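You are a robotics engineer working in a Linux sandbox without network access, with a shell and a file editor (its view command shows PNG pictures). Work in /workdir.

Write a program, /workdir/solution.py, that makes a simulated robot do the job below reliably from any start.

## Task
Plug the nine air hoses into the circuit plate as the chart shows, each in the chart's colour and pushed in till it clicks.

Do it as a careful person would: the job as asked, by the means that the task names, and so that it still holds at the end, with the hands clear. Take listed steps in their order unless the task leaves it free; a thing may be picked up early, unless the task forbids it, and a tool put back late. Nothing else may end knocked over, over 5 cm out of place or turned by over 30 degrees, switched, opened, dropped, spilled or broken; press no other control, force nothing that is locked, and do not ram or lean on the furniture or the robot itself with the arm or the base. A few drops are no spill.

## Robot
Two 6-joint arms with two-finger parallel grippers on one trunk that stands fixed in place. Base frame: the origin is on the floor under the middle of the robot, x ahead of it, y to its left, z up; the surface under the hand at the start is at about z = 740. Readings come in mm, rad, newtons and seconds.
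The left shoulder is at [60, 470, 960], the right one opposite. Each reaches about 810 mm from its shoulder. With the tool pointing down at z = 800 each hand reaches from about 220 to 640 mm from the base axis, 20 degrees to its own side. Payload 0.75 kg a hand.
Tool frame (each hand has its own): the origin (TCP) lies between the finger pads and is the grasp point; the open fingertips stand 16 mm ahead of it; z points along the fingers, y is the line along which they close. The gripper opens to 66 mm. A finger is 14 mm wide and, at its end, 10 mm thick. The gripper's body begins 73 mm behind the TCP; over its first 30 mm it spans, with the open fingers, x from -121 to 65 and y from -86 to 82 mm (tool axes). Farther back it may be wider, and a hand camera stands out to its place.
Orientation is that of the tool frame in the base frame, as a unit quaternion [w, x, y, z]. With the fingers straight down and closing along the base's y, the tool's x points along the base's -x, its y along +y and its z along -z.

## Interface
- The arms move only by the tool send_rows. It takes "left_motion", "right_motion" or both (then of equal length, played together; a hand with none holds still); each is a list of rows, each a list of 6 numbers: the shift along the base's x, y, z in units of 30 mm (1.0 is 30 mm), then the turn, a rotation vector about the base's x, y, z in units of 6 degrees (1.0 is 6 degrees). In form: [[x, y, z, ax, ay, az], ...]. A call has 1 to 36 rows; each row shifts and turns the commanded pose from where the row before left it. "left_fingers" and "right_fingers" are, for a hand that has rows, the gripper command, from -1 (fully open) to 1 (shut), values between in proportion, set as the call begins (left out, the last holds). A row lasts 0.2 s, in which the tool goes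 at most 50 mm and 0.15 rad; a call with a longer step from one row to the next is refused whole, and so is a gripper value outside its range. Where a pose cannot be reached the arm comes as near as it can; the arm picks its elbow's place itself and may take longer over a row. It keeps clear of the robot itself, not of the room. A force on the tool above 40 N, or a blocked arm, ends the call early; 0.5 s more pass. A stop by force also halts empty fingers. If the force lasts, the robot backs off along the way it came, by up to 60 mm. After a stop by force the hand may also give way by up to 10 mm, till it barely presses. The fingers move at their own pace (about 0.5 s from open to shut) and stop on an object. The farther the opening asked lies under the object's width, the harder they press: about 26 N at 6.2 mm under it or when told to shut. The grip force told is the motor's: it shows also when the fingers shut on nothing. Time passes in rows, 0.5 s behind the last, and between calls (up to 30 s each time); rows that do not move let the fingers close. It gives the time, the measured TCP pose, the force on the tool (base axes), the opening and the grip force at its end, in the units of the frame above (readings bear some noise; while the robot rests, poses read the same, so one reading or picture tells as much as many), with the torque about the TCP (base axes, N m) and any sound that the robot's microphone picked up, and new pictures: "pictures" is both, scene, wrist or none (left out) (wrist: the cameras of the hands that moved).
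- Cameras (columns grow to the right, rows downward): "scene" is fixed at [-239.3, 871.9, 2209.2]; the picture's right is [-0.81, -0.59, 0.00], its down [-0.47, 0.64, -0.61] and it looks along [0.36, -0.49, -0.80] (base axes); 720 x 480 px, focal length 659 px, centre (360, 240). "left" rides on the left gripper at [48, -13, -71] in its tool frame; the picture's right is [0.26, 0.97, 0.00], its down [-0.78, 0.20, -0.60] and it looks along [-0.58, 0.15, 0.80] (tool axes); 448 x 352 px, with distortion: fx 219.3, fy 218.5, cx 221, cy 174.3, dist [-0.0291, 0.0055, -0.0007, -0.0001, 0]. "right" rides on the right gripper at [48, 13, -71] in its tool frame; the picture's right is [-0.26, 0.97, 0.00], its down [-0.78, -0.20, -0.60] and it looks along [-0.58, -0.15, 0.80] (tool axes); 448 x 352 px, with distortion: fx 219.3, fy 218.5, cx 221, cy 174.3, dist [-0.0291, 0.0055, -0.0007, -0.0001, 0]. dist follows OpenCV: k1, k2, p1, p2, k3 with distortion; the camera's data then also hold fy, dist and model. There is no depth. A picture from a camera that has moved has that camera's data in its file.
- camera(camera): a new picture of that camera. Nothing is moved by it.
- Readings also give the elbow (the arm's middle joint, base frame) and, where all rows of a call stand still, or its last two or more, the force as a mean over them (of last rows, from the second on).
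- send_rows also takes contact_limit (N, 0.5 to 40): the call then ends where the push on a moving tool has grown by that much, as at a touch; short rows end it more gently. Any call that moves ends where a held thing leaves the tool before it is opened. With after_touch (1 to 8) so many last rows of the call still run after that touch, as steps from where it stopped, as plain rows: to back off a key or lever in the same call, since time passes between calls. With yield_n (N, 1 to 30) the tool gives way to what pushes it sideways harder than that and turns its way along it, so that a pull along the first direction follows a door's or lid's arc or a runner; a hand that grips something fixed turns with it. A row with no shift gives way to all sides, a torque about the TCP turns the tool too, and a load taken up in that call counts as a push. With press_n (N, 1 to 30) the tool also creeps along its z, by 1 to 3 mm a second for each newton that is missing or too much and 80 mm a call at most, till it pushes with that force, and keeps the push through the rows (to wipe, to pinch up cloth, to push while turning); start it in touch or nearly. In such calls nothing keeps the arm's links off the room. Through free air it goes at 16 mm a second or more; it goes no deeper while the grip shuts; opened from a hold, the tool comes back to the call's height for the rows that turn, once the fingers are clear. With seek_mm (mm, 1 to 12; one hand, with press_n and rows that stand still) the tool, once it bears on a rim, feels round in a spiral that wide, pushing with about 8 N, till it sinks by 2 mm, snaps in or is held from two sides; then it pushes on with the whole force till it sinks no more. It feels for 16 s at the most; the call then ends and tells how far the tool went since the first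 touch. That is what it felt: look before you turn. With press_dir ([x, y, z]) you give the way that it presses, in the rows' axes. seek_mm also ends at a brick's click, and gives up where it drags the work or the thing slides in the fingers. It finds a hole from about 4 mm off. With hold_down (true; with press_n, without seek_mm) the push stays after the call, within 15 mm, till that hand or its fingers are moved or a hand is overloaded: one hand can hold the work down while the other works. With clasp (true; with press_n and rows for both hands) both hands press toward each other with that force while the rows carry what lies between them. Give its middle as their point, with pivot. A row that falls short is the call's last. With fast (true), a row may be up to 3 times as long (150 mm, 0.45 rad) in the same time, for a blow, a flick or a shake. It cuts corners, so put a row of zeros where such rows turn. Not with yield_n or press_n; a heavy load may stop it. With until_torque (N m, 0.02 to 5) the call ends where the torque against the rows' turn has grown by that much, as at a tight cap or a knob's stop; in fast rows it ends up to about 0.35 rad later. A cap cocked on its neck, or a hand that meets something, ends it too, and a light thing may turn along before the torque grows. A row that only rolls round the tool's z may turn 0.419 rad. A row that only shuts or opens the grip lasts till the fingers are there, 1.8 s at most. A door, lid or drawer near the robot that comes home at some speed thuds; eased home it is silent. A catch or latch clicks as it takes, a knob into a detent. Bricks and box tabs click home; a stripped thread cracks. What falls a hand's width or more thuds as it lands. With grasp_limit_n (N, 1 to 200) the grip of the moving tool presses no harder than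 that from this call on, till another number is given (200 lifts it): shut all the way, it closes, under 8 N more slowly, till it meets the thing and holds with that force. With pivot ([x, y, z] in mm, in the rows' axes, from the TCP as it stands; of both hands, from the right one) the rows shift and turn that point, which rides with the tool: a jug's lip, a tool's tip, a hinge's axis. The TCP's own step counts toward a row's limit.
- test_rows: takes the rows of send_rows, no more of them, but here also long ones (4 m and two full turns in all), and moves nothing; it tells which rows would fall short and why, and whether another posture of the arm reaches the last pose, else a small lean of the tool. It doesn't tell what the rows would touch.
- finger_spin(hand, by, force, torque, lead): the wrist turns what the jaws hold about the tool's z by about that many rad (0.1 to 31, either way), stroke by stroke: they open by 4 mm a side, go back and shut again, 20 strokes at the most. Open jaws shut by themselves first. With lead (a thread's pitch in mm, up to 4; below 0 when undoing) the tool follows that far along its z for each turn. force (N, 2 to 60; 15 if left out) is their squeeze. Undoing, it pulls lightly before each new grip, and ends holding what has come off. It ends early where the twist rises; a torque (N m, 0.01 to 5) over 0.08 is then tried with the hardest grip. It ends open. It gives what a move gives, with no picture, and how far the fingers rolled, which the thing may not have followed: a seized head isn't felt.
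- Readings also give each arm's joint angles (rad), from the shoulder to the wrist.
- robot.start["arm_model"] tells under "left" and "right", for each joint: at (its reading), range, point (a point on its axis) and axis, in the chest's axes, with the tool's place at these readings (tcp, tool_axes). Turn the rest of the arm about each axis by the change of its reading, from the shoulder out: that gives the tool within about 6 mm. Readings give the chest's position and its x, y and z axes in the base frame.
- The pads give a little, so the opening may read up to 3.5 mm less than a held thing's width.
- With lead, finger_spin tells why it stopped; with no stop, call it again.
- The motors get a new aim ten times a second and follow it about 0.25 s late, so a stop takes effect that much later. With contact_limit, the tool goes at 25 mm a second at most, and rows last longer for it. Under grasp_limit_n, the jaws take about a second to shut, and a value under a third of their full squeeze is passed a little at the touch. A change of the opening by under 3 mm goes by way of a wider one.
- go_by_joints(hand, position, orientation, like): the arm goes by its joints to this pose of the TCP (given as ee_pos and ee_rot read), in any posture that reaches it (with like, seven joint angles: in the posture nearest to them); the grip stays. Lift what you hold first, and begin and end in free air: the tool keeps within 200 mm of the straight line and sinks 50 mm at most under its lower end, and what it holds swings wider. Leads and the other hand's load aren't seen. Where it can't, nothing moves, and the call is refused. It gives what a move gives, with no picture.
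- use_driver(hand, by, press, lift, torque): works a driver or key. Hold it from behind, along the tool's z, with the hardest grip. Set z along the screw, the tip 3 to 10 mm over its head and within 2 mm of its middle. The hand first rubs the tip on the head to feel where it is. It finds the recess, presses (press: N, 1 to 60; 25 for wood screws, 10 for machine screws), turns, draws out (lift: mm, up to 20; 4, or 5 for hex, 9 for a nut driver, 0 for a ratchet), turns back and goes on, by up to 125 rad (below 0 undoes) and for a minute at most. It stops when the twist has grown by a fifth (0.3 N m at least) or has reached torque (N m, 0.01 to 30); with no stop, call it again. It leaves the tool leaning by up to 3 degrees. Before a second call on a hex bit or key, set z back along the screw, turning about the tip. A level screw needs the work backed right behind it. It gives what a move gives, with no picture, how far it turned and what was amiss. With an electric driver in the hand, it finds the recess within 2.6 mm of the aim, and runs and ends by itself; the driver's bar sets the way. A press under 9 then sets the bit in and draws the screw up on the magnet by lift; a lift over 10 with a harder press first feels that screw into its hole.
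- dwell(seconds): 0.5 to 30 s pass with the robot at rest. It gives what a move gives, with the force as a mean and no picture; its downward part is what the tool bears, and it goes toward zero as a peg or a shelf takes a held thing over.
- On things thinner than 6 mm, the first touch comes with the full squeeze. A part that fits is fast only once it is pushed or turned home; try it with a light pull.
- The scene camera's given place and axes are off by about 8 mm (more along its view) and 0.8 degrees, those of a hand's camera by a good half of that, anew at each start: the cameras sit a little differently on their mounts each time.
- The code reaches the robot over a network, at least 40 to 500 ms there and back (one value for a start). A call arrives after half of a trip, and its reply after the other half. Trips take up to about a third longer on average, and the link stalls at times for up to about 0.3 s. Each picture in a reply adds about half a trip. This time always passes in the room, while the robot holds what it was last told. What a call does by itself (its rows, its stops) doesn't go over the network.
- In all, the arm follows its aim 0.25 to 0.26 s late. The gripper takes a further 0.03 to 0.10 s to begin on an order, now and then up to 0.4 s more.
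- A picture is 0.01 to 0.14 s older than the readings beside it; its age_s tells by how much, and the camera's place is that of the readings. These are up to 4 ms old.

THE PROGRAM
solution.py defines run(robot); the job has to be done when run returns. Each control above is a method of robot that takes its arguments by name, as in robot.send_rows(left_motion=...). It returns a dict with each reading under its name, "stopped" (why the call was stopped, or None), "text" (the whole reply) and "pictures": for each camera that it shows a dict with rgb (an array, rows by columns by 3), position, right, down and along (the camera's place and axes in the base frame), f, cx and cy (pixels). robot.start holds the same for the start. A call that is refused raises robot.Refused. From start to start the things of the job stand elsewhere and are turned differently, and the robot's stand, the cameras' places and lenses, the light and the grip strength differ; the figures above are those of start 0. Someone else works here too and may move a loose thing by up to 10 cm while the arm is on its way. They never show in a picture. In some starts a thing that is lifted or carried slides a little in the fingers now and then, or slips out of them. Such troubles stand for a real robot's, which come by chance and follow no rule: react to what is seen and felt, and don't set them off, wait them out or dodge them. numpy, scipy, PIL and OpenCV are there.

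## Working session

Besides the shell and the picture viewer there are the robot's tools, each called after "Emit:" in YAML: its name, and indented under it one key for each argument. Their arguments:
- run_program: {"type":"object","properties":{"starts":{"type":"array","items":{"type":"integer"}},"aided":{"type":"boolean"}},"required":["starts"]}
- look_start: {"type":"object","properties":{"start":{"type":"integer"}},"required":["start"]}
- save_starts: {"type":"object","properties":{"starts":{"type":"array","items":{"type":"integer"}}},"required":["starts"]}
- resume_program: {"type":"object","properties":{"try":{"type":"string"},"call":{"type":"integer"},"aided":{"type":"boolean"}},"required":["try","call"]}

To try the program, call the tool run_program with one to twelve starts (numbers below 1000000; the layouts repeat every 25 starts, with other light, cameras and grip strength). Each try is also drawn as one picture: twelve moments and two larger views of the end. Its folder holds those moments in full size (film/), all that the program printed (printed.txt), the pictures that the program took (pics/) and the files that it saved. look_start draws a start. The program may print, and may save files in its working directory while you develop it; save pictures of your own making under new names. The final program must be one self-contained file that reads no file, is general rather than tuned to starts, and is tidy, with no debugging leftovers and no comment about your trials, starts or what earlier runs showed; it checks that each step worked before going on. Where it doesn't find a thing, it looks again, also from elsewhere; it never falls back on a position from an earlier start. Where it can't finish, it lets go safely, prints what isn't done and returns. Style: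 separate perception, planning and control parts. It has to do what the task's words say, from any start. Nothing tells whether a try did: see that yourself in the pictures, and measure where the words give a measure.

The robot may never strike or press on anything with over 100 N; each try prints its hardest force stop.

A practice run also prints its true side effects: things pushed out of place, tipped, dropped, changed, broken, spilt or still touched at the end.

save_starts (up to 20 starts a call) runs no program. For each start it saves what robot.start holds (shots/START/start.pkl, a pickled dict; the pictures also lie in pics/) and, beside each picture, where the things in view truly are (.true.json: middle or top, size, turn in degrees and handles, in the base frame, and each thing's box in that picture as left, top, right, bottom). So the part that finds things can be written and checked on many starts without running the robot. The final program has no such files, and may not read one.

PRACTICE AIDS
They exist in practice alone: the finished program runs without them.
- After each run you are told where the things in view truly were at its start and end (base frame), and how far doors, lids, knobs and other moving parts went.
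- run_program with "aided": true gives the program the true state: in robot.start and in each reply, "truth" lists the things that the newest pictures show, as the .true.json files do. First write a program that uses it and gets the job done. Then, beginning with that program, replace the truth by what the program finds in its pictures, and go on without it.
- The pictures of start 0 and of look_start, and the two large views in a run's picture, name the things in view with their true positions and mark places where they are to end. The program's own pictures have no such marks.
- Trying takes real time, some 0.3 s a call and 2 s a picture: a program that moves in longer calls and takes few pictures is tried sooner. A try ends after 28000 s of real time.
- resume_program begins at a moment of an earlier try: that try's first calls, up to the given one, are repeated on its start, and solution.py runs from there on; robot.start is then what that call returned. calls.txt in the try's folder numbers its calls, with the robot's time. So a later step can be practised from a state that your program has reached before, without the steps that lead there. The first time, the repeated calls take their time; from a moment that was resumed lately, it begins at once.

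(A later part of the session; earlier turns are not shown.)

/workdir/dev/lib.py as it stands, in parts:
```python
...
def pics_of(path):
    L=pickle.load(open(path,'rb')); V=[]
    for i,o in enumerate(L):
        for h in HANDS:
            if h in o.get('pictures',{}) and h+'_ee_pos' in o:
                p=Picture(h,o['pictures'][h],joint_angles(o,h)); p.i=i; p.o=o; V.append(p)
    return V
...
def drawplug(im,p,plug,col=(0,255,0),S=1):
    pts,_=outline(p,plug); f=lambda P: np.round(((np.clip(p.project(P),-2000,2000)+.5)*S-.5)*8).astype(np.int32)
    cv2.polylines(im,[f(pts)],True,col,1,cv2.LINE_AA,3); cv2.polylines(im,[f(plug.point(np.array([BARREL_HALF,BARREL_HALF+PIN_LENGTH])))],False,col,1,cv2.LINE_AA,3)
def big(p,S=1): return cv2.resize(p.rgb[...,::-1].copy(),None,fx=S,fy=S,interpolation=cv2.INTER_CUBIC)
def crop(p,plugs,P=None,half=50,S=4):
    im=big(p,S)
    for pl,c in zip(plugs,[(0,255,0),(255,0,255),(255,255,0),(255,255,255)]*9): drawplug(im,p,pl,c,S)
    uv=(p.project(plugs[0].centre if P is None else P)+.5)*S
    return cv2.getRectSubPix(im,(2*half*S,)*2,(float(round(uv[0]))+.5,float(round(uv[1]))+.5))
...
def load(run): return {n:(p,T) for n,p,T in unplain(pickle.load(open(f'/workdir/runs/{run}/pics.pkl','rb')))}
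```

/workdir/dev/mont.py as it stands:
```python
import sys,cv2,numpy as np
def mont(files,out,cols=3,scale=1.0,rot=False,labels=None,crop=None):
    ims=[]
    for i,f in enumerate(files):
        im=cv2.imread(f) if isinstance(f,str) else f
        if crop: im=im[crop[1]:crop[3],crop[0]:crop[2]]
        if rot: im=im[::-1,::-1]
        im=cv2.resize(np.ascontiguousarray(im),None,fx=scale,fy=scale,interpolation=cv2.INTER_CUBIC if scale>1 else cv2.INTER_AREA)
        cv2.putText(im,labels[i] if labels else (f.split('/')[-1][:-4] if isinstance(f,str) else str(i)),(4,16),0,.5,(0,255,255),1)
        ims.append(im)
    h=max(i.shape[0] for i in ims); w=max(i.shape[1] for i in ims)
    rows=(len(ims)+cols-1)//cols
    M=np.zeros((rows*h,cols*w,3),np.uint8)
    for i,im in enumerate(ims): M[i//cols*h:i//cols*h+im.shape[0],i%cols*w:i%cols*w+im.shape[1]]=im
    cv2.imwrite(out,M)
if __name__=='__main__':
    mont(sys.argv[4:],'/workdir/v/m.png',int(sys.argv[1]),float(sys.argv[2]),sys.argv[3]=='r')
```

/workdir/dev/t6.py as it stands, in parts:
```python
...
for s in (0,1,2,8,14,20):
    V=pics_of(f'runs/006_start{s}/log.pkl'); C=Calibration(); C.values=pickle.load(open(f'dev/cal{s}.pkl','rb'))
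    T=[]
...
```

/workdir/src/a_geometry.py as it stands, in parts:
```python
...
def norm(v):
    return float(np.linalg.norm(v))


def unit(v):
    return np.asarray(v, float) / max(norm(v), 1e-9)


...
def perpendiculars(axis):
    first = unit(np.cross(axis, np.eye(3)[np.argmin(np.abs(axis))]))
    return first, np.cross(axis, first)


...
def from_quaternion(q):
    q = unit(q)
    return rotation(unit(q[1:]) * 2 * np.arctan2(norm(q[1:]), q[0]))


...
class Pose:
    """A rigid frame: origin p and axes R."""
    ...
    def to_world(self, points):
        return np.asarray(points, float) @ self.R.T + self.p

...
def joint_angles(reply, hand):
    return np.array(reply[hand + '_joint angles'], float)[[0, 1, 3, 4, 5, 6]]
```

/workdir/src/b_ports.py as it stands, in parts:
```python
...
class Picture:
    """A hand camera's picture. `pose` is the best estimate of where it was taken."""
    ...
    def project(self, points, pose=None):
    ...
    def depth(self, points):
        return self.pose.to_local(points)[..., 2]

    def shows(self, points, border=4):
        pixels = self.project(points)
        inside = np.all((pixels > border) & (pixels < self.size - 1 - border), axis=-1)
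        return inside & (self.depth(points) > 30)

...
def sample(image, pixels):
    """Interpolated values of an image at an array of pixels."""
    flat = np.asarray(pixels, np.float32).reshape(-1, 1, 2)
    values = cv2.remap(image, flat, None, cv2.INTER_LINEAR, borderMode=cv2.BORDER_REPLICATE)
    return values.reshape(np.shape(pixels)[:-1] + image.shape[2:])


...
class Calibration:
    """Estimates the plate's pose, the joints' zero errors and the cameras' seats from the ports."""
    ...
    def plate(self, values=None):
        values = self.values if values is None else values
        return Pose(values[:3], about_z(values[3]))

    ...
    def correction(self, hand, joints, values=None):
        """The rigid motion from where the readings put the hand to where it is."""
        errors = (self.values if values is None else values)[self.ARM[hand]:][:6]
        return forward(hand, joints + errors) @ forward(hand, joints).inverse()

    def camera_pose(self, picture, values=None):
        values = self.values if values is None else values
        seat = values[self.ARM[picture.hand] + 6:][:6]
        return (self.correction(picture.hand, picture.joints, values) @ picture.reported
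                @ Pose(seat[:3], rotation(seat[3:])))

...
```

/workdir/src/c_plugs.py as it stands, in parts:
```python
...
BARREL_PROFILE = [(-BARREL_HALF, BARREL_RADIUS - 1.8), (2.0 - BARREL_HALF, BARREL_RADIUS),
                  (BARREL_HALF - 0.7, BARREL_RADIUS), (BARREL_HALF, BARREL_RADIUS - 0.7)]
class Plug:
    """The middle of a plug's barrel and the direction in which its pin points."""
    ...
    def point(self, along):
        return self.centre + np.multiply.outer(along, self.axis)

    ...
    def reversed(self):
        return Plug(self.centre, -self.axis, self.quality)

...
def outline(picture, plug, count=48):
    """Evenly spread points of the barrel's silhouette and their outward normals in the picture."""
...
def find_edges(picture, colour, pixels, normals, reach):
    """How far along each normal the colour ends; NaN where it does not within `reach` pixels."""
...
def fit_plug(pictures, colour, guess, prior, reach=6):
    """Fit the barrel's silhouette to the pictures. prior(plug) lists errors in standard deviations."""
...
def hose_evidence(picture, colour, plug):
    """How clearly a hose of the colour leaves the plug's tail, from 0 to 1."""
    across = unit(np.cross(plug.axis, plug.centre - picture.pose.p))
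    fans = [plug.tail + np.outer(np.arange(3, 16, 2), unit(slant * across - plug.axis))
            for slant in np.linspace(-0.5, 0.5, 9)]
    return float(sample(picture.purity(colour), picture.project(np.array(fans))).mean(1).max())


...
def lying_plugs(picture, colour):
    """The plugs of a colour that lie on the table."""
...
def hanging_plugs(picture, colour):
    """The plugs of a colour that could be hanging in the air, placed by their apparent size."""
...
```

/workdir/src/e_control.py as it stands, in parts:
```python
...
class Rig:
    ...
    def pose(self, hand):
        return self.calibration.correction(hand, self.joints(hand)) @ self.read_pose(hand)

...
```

View /workdir/v/m.png

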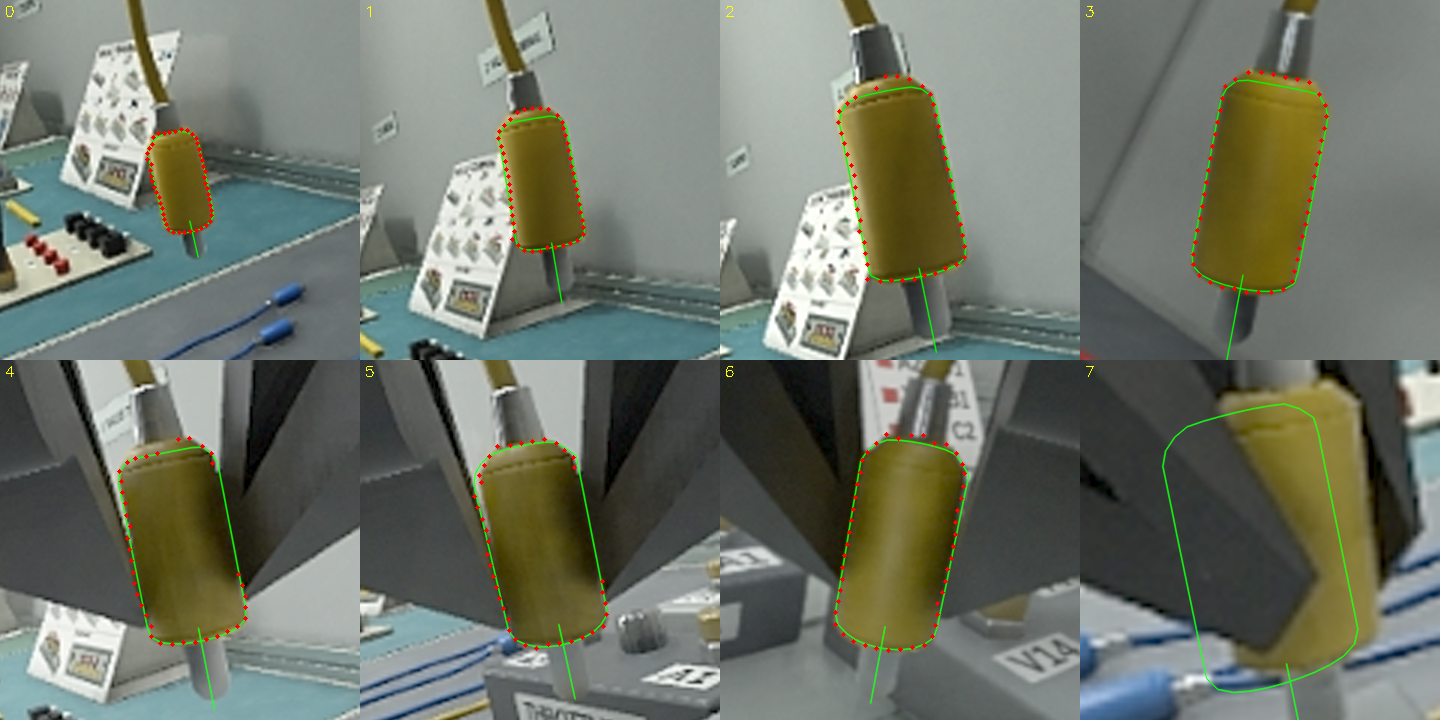

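```bash
cd /workdir; cat > dev/t8.py <<'E'
exec(open('/workdir/dev/lib.py').read())
from scipy.optimize import least_squares
P=load('010_start0'); Q=load('009_start0')
groups=[[P[n][0] for n in (38,40,42)],[P[n][0] for n in (54,56,58)],[Q[52][0],Q[55][0]]]
data=[]
for g in groups:
    pl=min(hanging_plugs(g[-1],'yellow'),key=lambda a:norm(a.centre-g[-1].pose.p)); E=[]
    for p in g:
        q=fit_plug([p],'yellow',pl,hanging_prior); pts,nm=outline(p,q,96); px=p.project(pts); off=find_edges(p,'yellow',px,nm,3); E.append((p,(px+off[:,None]*nm)[np.isfinite(off)]))
    data.append((pl,E))
T=np.linspace(0,2*np.pi,72,endpoint=False); C=np.c_[np.cos(T),np.sin(T)]
def res(x):
    R,H,cl,cr,fl,bias=x[:6]; prof=[(-H,R-cr),(cl-H,R),(H-fl,R),(H,R-fl)]; r=[]
    for k,(pl,E) in enumerate(data):
        y=x[6+5*k:11+5*k]; q=Plug(pl.centre+y[:3],pl.axis+[y[3],y[4],0]); ac=C@np.array(perpendiculars(q.axis)); pts=np.vstack([q.point(a)+b*ac for a,b in prof])
        for p,U in E:
            uv=p.project(pts); N=np.c_[np.cos(np.linspace(0,2*np.pi,720)),np.sin(np.linspace(0,2*np.pi,720))]
            r.append((U@N.T-(uv@N.T).max(0)).max(1)-bias)
    return np.concatenate(r+[[x[5]*3]])
s=least_squares(res,np.r_[7,13,2,2,.7,0,np.zeros(15)],loss='soft_l1',f_scale=.3)
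print(s.x[:6],s.fun.std())
for k,(pl,E) in enumerate(data): y=s.x[6+5*k:11+5*k]; print(pl.centre+y[:3],unit(pl.axis+[y[3],y[4],0]))
E
python3 dev/t8.py
```

```text
[ 6.61 13.07  2.    1.97  1.61  0.06] 0.5616661828258113
[364.3   20.28 966.57] [-0.04 -0.05 -1.  ]
[342.88 -27.97 972.17] [-0.25 -0.06 -0.97]
[353.7   43.38 936.48] [ 0.06  0.02 -1.  ]
```

```bash
cd /workdir; python3 - <<'E'
s=open('dev/t8.py').read()
s=s.replace("for p,U in E:\n","for j,(p,U) in enumerate(E):\n            sh=x[21+2*(3*k+j):][:2]; r.append(sh*q_depth(p,q)/219/.3*.5); U=U+sh\n").replace("np.zeros(15)","np.zeros(33)").replace("def res(x)","q_depth=lambda p,q:p.depth(q.centre)\ndef res(x)")
s=s.replace("R,H,cl,cr,fl,bias=x[:6]; prof=[(-H,R-cr),(cl-H,R),(H-fl,R),(H,R-fl)]","R,H,cl,cr,fl,bias=x[:6]; prof=[(-H,R-cr),(cl-H,R),(H-fl,R),(H,R-x[39])]").replace("np.zeros(33)]","np.zeros(33),.7]")
s+='''
print(s.x[39],s.x[21:39])
x=s.x; R,H,cl,cr,fl,bias=x[:6]; BARREL_PROFILE[:]=[(-H,R-cr),(cl-H,R),(H-fl,R),(H,R-x[39])]
ims=[]
for k,(pl,E) in enumerate(data):
    y=s.x[6+5*k:11+5*k]; q=Plug(pl.centre+y[:3],pl.axis+[y[3],y[4],0])
    for p,U in E:
        m=fit_plug([p],'yellow',q,hanging_prior); print(m.centre-q.centre,m.axis-q.axis,m.quality)
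    ims.append(crop(p,[m],half=60,S=6))
mont(ims[:2],'v/m.png',2,1,True)
'''
open('dev/t8.py','w').write(s)
E
python3 dev/t8.py
```

```text
[ 6.45 12.82  2.21  2.07  1.31  0.2 ] 0.5485613635792553
[363.64  18.93 966.72] [-0.03 -0.03 -1.  ]
[342.35 -26.66 972.47] [-0.21 -0.14 -0.97]
[353.7   43.4  936.59] [ 0.04  0.01 -1.  ]
1.424581976242207 [ 0.06 -0.28  0.14  0.16 -0.22  0.05 -0.44 -0.11  0.17  0.29  0.1   0.11  0.13  0.4  -0.07 -0.37  1.75  1.44]
[-2.54 -6.03  1.46] [0.17 0.3  0.05] 0.9791666666666666
[-1.01 -2.32 -0.12] [-0.03 -0.05  0.  ] 0.9791666666666666
[-1.01 -1.66  0.06] [-0.01 -0.03  0.  ] 0.9166666666666666
[-0.27  2.02  0.47] [-0.06  0.21  0.01] 1.0
[-0.56  0.84  0.11] [-0.05  0.1   0.  ] 1.0
[-0.56  1.    0.07] [-0.01  0.01  0.  ] 1.0
[ -1.64 -14.04   4.08] [0.05 0.24 0.04] 0.8333333333333334
[-13.71  -5.88   6.51] [0.23 0.1  0.04] 0.9166666666666666
```

View /workdir/v/m.png

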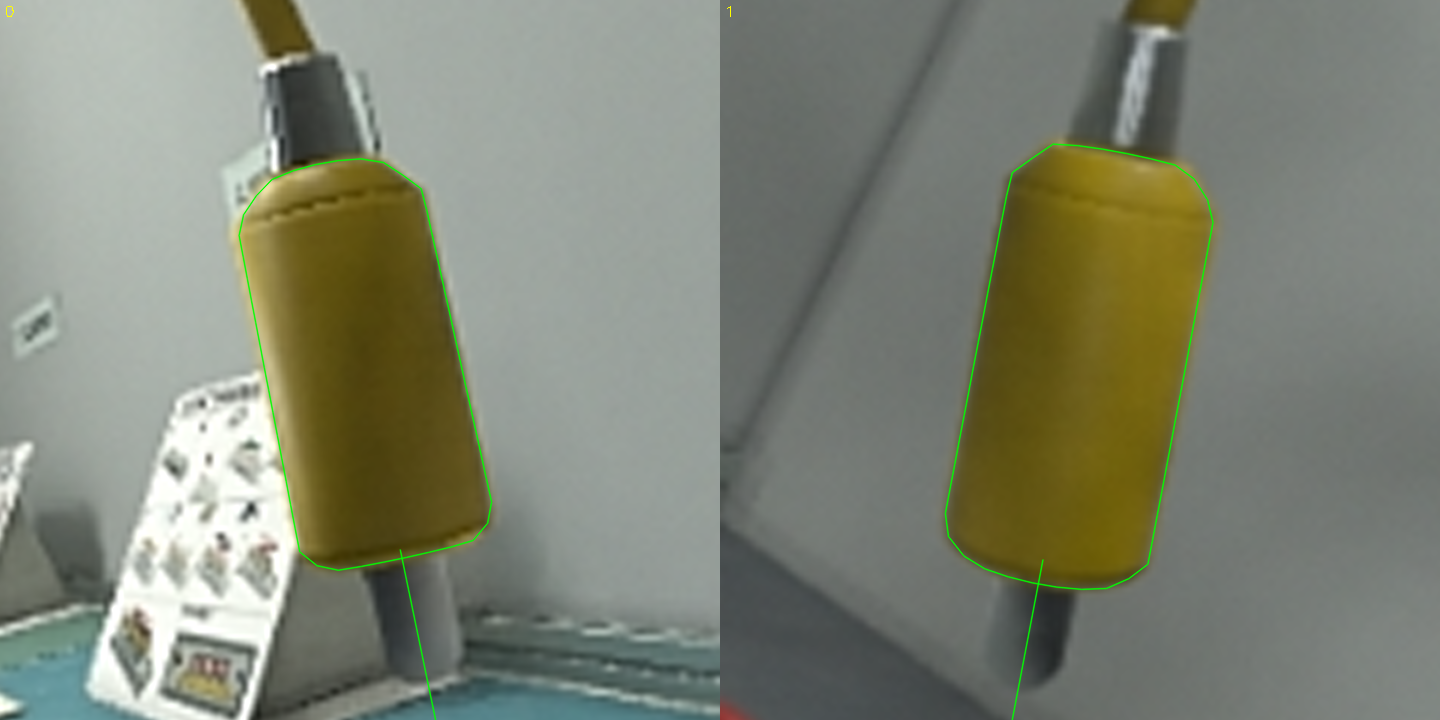

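```bash
cd /workdir; tail -22 runs/010_start8/log.txt | cut -c1-200 | head -8; cat > dev/v4.py <<'E'
exec(open('/workdir/dev/lib.py').read())
P=load('010_start8'); ims=[]
for n in (26,28):
    p,T=P[n]; im=big(p)
    for pl in lying_plugs(p,'yellow'): drawplug(im,p,pl); print(pl.centre,pl.axis,hose_evidence(p,'yellow',pl),hose_evidence(p,'yellow',pl.reversed()))
    ims.append(im)
mont(ims,'v/m.png',2,1.5,True)
# orthographic mosaics of the plate
s=0; V=pics_of(f'runs/006_start{s}/log.pkl'); C=Calibration(); C.values=pickle.load(open(f'dev/cal{s}.pkl','rb'))
out=[]
for z in (-10,-40):
    X,Y=np.meshgrid(np.arange(260,-190,-.6),np.arange(260,-300,-.6),indexing='ij'); G=C.plate().to_world(np.stack([X,Y,0*X+z],-1)); best=np.zeros(X.shape); im=np.zeros(X.shape+(3,),np.uint8)
    for p in V:
        p.pose=C.camera_pose(p); uv=p.project(G).astype(np.float32); ok=p.shows(G)
        fm=cv2.dilate(cv2.morphologyEx((cv2.GaussianBlur(p.brightness,(0,0),2)<48).astype(np.uint8),cv2.MORPH_OPEN,np.ones((11,11))),np.ones((15,15)))
        ok&=cv2.remap(fm,uv,None,cv2.INTER_NEAREST)==0; d=p.pose.p-G; w=ok*d[...,2]/np.linalg.norm(d,axis=2)
        m=w>best; im[m]=cv2.remap(p.rgb[...,::-1].copy(),uv,None,cv2.INTER_LINEAR)[m]; best=np.maximum(best,w)
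    for x in range(-150,260,50): cv2.line(im,(0,int((260-x)/.6)),(999,int((260-x)/.6)),(0,255,255),1); cv2.putText(im,str(x),(0,int((260-x)/.6)),0,.45,(0,255,255))
    for y in range(-250,260,50): cv2.line(im,(int((260-y)/.6),0),(int((260-y)/.6),999),(0,255,255),1); cv2.putText(im,str(y),(int((260-y)/.6),12),0,.45,(0,255,255))
    out.append(im)
cv2.imwrite('v/a.png',out[0])
E
python3 dev/v4.py; python3 dev/mont.py 3 1 r runs/006_start0/pics/{008_left,011_left,016_left,032_right,035_right,036_right,038_right,042_right,018_left}.png; cp v/m.png v/b.png; python3 dev/v4.py >/dev/null
```

```text
   # [array([339., 158., 747.]), array([343., 217., 747.]), array([583., 190., 746.])]
27 send_rows t=67.1 left n=32 p=[353.7, 149.5, 801.3] F=[-3.5, 5.1, 1.5] w=39.9 {'left_fingers': -0.21212121212121215}  
28 camera {'camera': 'left'}
   # [337.4 156.6 745.6] [-1.    0.08 -0.01] q0.90 ang -90.7
   # Traceback (most recent call last):
  File "solution.py", line 965, in harness
    try: fn(REC)
         ~~^^^^^
[338.99 158.47 747.4 ] [ 0.99 -0.1  -0.1 ] 0.0 0.0
[343.04 217.44 747.45] [-0.99  0.13  0.09] 0.8805509209632874 0.0
[583.09 189.62 745.53] [ 0.97 -0.14 -0.18] 0.5003218650817871 0.16737182438373566
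[341.73 215.91 746.91] [-0.99  0.08  0.08] 0.9716383814811707 0.006288325879722834
[337.36 156.63 745.64] [-1.    0.08 -0.01] 0.9543981552124023 0.0
```

View /workdir/v/m.png

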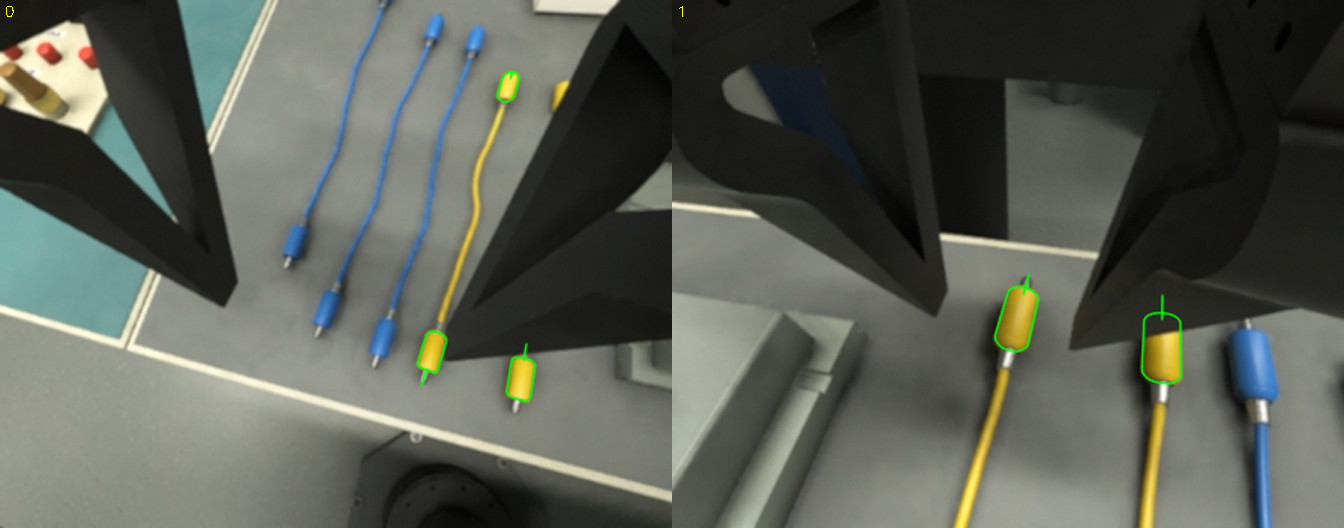

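View /workdir/v/a.png

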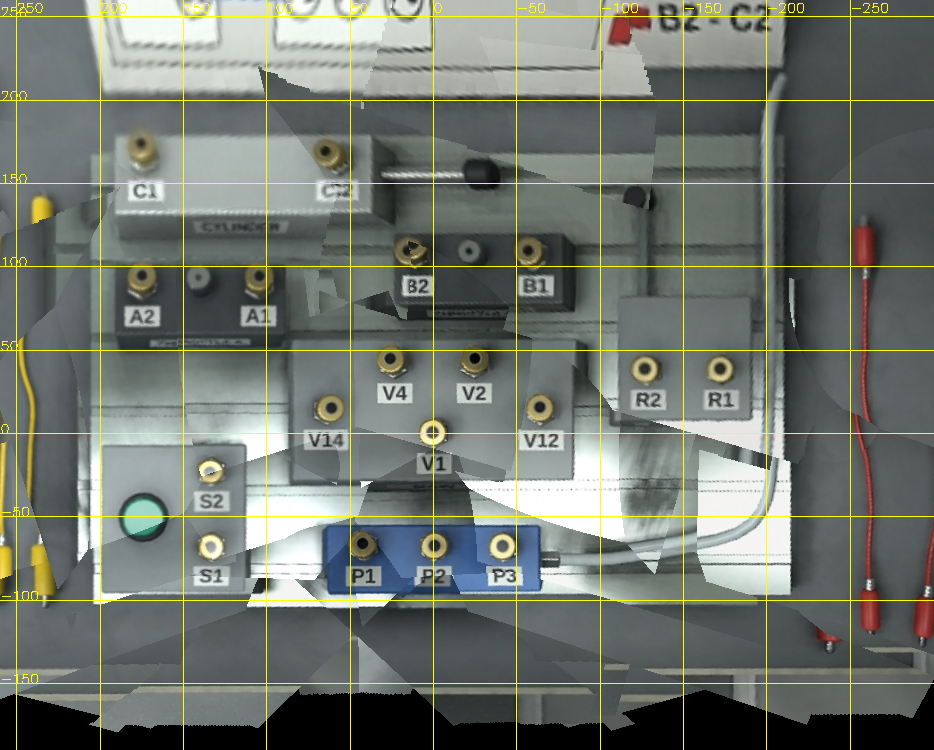

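View /workdir/v/b.png

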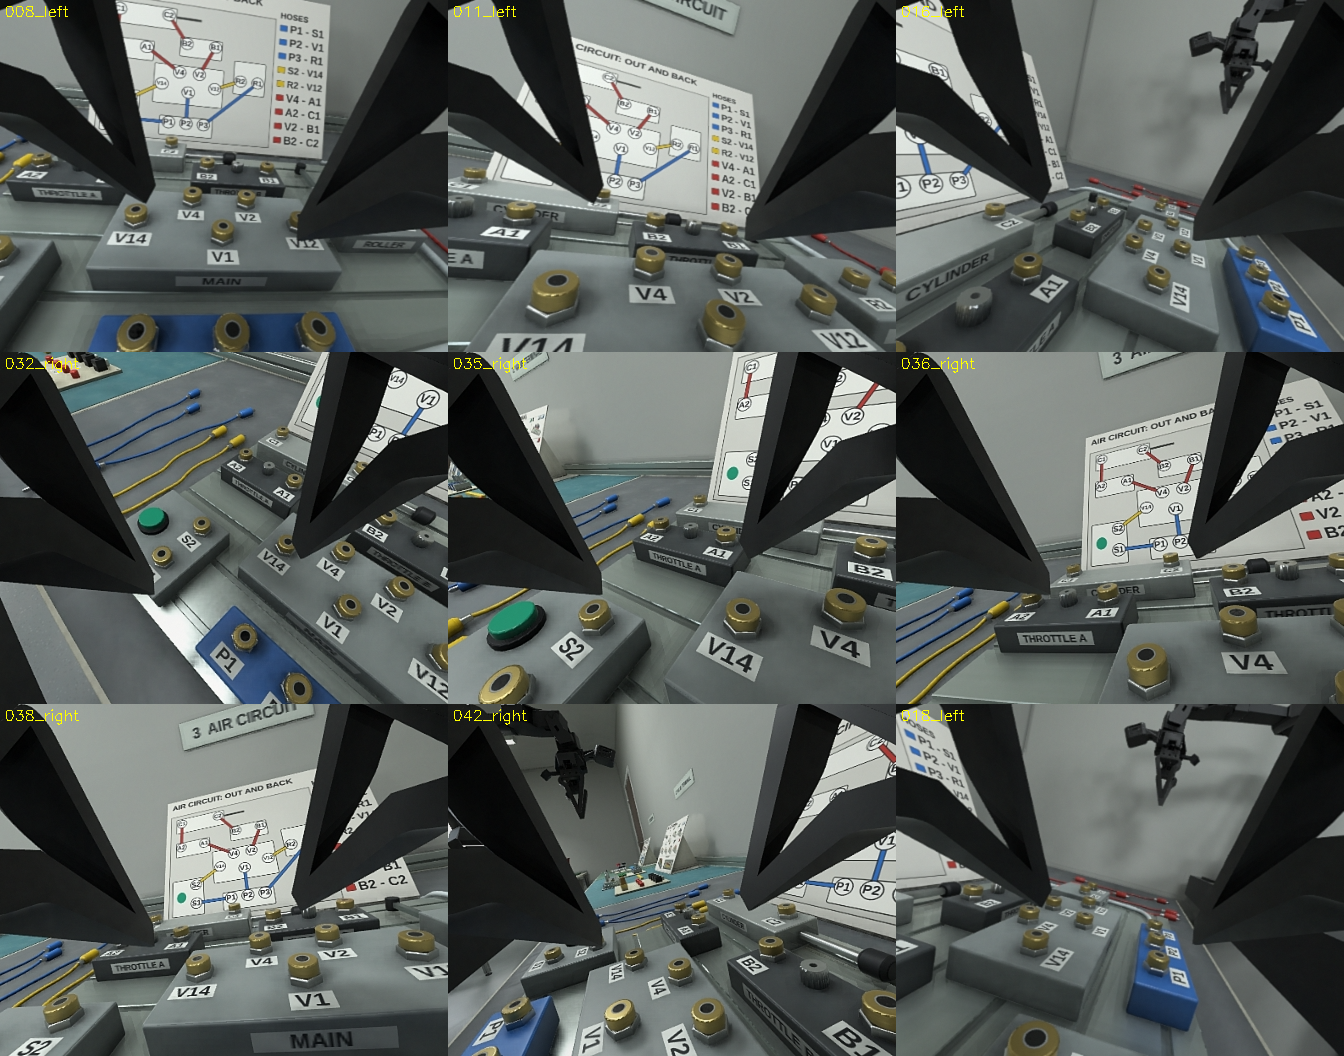

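```bash
cd /workdir; cat > dev/t9.py <<'E'
exec(open('/workdir/dev/lib.py').read())
from scipy.optimize import minimize
# chart plane by photo-consistency
for s in (0,2,8,14,20):
    V=pics_of(f'runs/006_start{s}/log.pkl'); C=Calibration(); C.values=pickle.load(open(f'dev/cal{s}.pkl','rb'))
    for p in V: p.pose=C.camera_pose(p); p.g=cv2.GaussianBlur(p.brightness,(0,0),1.5); p.hp=p.g-cv2.GaussianBlur(p.brightness,(0,0),6); p.fm=cv2.erode(cv2.morphologyEx((p.g>75).astype(np.uint8),cv2.MORPH_CLOSE,np.ones((9,9))),np.ones((15,15))).astype(np.float32)
    Y,H=np.meshgrid(np.arange(200,-200,-4.),np.arange(240,30,-4.))
    def pts(x,Y=Y,H=H): return C.plate().to_world(np.stack([x[0]+H*np.tan(x[1]/100)+Y*x[2]/200,Y,H-52.5],-1))
    def cost(x):
        G=pts(x); A=[];W=[]
        for p in V:
            uv=p.project(G); w=p.shows(G)*(sample(p.fm,uv)>.99); A.append(sample(p.hp,uv)*w)
        A=np.array(A); return -((A.sum(0)**2).sum()-(A**2).sum())/(A**2).sum()
    x=min(([a,b,0] for a in range(170,240,6) for b in (20,26,32,38)),key=cost); r=minimize(cost,x,method='Nelder-Mead',options=dict(initial_simplex=x+np.r_[np.zeros((1,3)),np.eye(3)*3],xatol=.3,fatol=.01))
    print(s,'foot x',r.x[0].round(),'lean deg',(r.x[1]*.573).round(1),'yaw',(r.x[2]*.286).round(1),r.fun)
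    if s==0:
        Y2,H2=np.meshgrid(np.arange(300,-300,-1.),np.arange(360,0,-1.)); G=pts(r.x,Y2,H2); im=np.zeros(Y2.shape+(3,),np.uint8)
        for p in V:
            uv=p.project(G); m=p.shows(G)&(sample(p.fm,uv)>.99); im[m]=sample(p.rgb[...,::-1].copy(),uv)[m]
        cv2.imwrite('v/a.png',im)
BOX=[((-8,8),(0,8),(0,16)),((-14,14),(0,14),(-18,0)),((-21,21),(0,20),(-34,-18)),((-28,28),(0,27),(-73,-34))]
BODY=[((-27,22),(-88,88),(-112,-72)),((20,66),(-28,4),(-98,-68)),((-121,-70),(-28,28),(-135,-93)),((-75,45),(-32,32),(-135,-100)),((-35,35),(-35,35),(-225,-135))]
import itertools
L=pickle.load(open('runs/004_start2/log.pkl','rb')); C=Calibration(); C.values=pickle.load(open('dev/cal2.pkl','rb')); last={}; ims=[]
for i,o in enumerate(L):
    last.update(o)
    if i>0 and 'right' in o.get('pictures',{}):
        p=Picture('right',o['pictures']['right'],joint_angles(last,'right')); p.pose=C.camera_pose(p); T=C.correction('left',joint_angles(last,'left'))@Pose(last['left_ee_pos'],from_quaternion(last['left_ee_rot'])); im=big(p,3); im=(255*(im/255.)**.6).astype(np.uint8); w=last['left_width']/2
        for b in BODY+[(x,(sg*(y[0]+w),sg*(y[1]+w)),z) for x,y,z in BOX for sg in(1,-1)]:
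            uv=(p.project(T.to_world(list(itertools.product(*b))))+.5)*3; cv2.polylines(im,[cv2.convexHull(uv.astype(np.int32))],True,(0,255,0),1)
        c=p.project(T.to_world([0,0,-100]))*3; ims.append(cv2.getRectSubPix(im,(480,600),tuple(c)))
mont(ims,'v/m.png',3,1,True)
E
export OMP_NUM_THREADS=1 OPENBLAS_NUM_THREADS=1; python3 dev/t9.py
```

```text
0 foot x 242.0 lean deg 29.8 yaw -0.3 -9.853683471679688Traceback (most recent call last):
  File "/workdir/dev/t9.py", line 19, in <module>
    uv=p.project(G); m=p.shows(G)&(sample(p.fm,uv)>.99); im[m]=sample(p.rgb[...,::-1].copy(),uv)[m]
                                   ~~~~~~^^^^^^^^^
  File "/workdir/src/b_ports.py", line 91, in sample
    values = cv2.remap(image, flat, None, cv2.INTER_LINEAR, borderMode=cv2.BORDER_REPLICATE)
cv2.error: OpenCV(4.12.0) /io/opencv/modules/imgproc/src/imgwarp.cpp:1713: error: (-215:Assertion failed) dst.cols < SHRT_MAX && dst.rows < SHRT_MAX && src.cols < SHRT_MAX && src.rows < SHRT_MAX in function 'remap'
```

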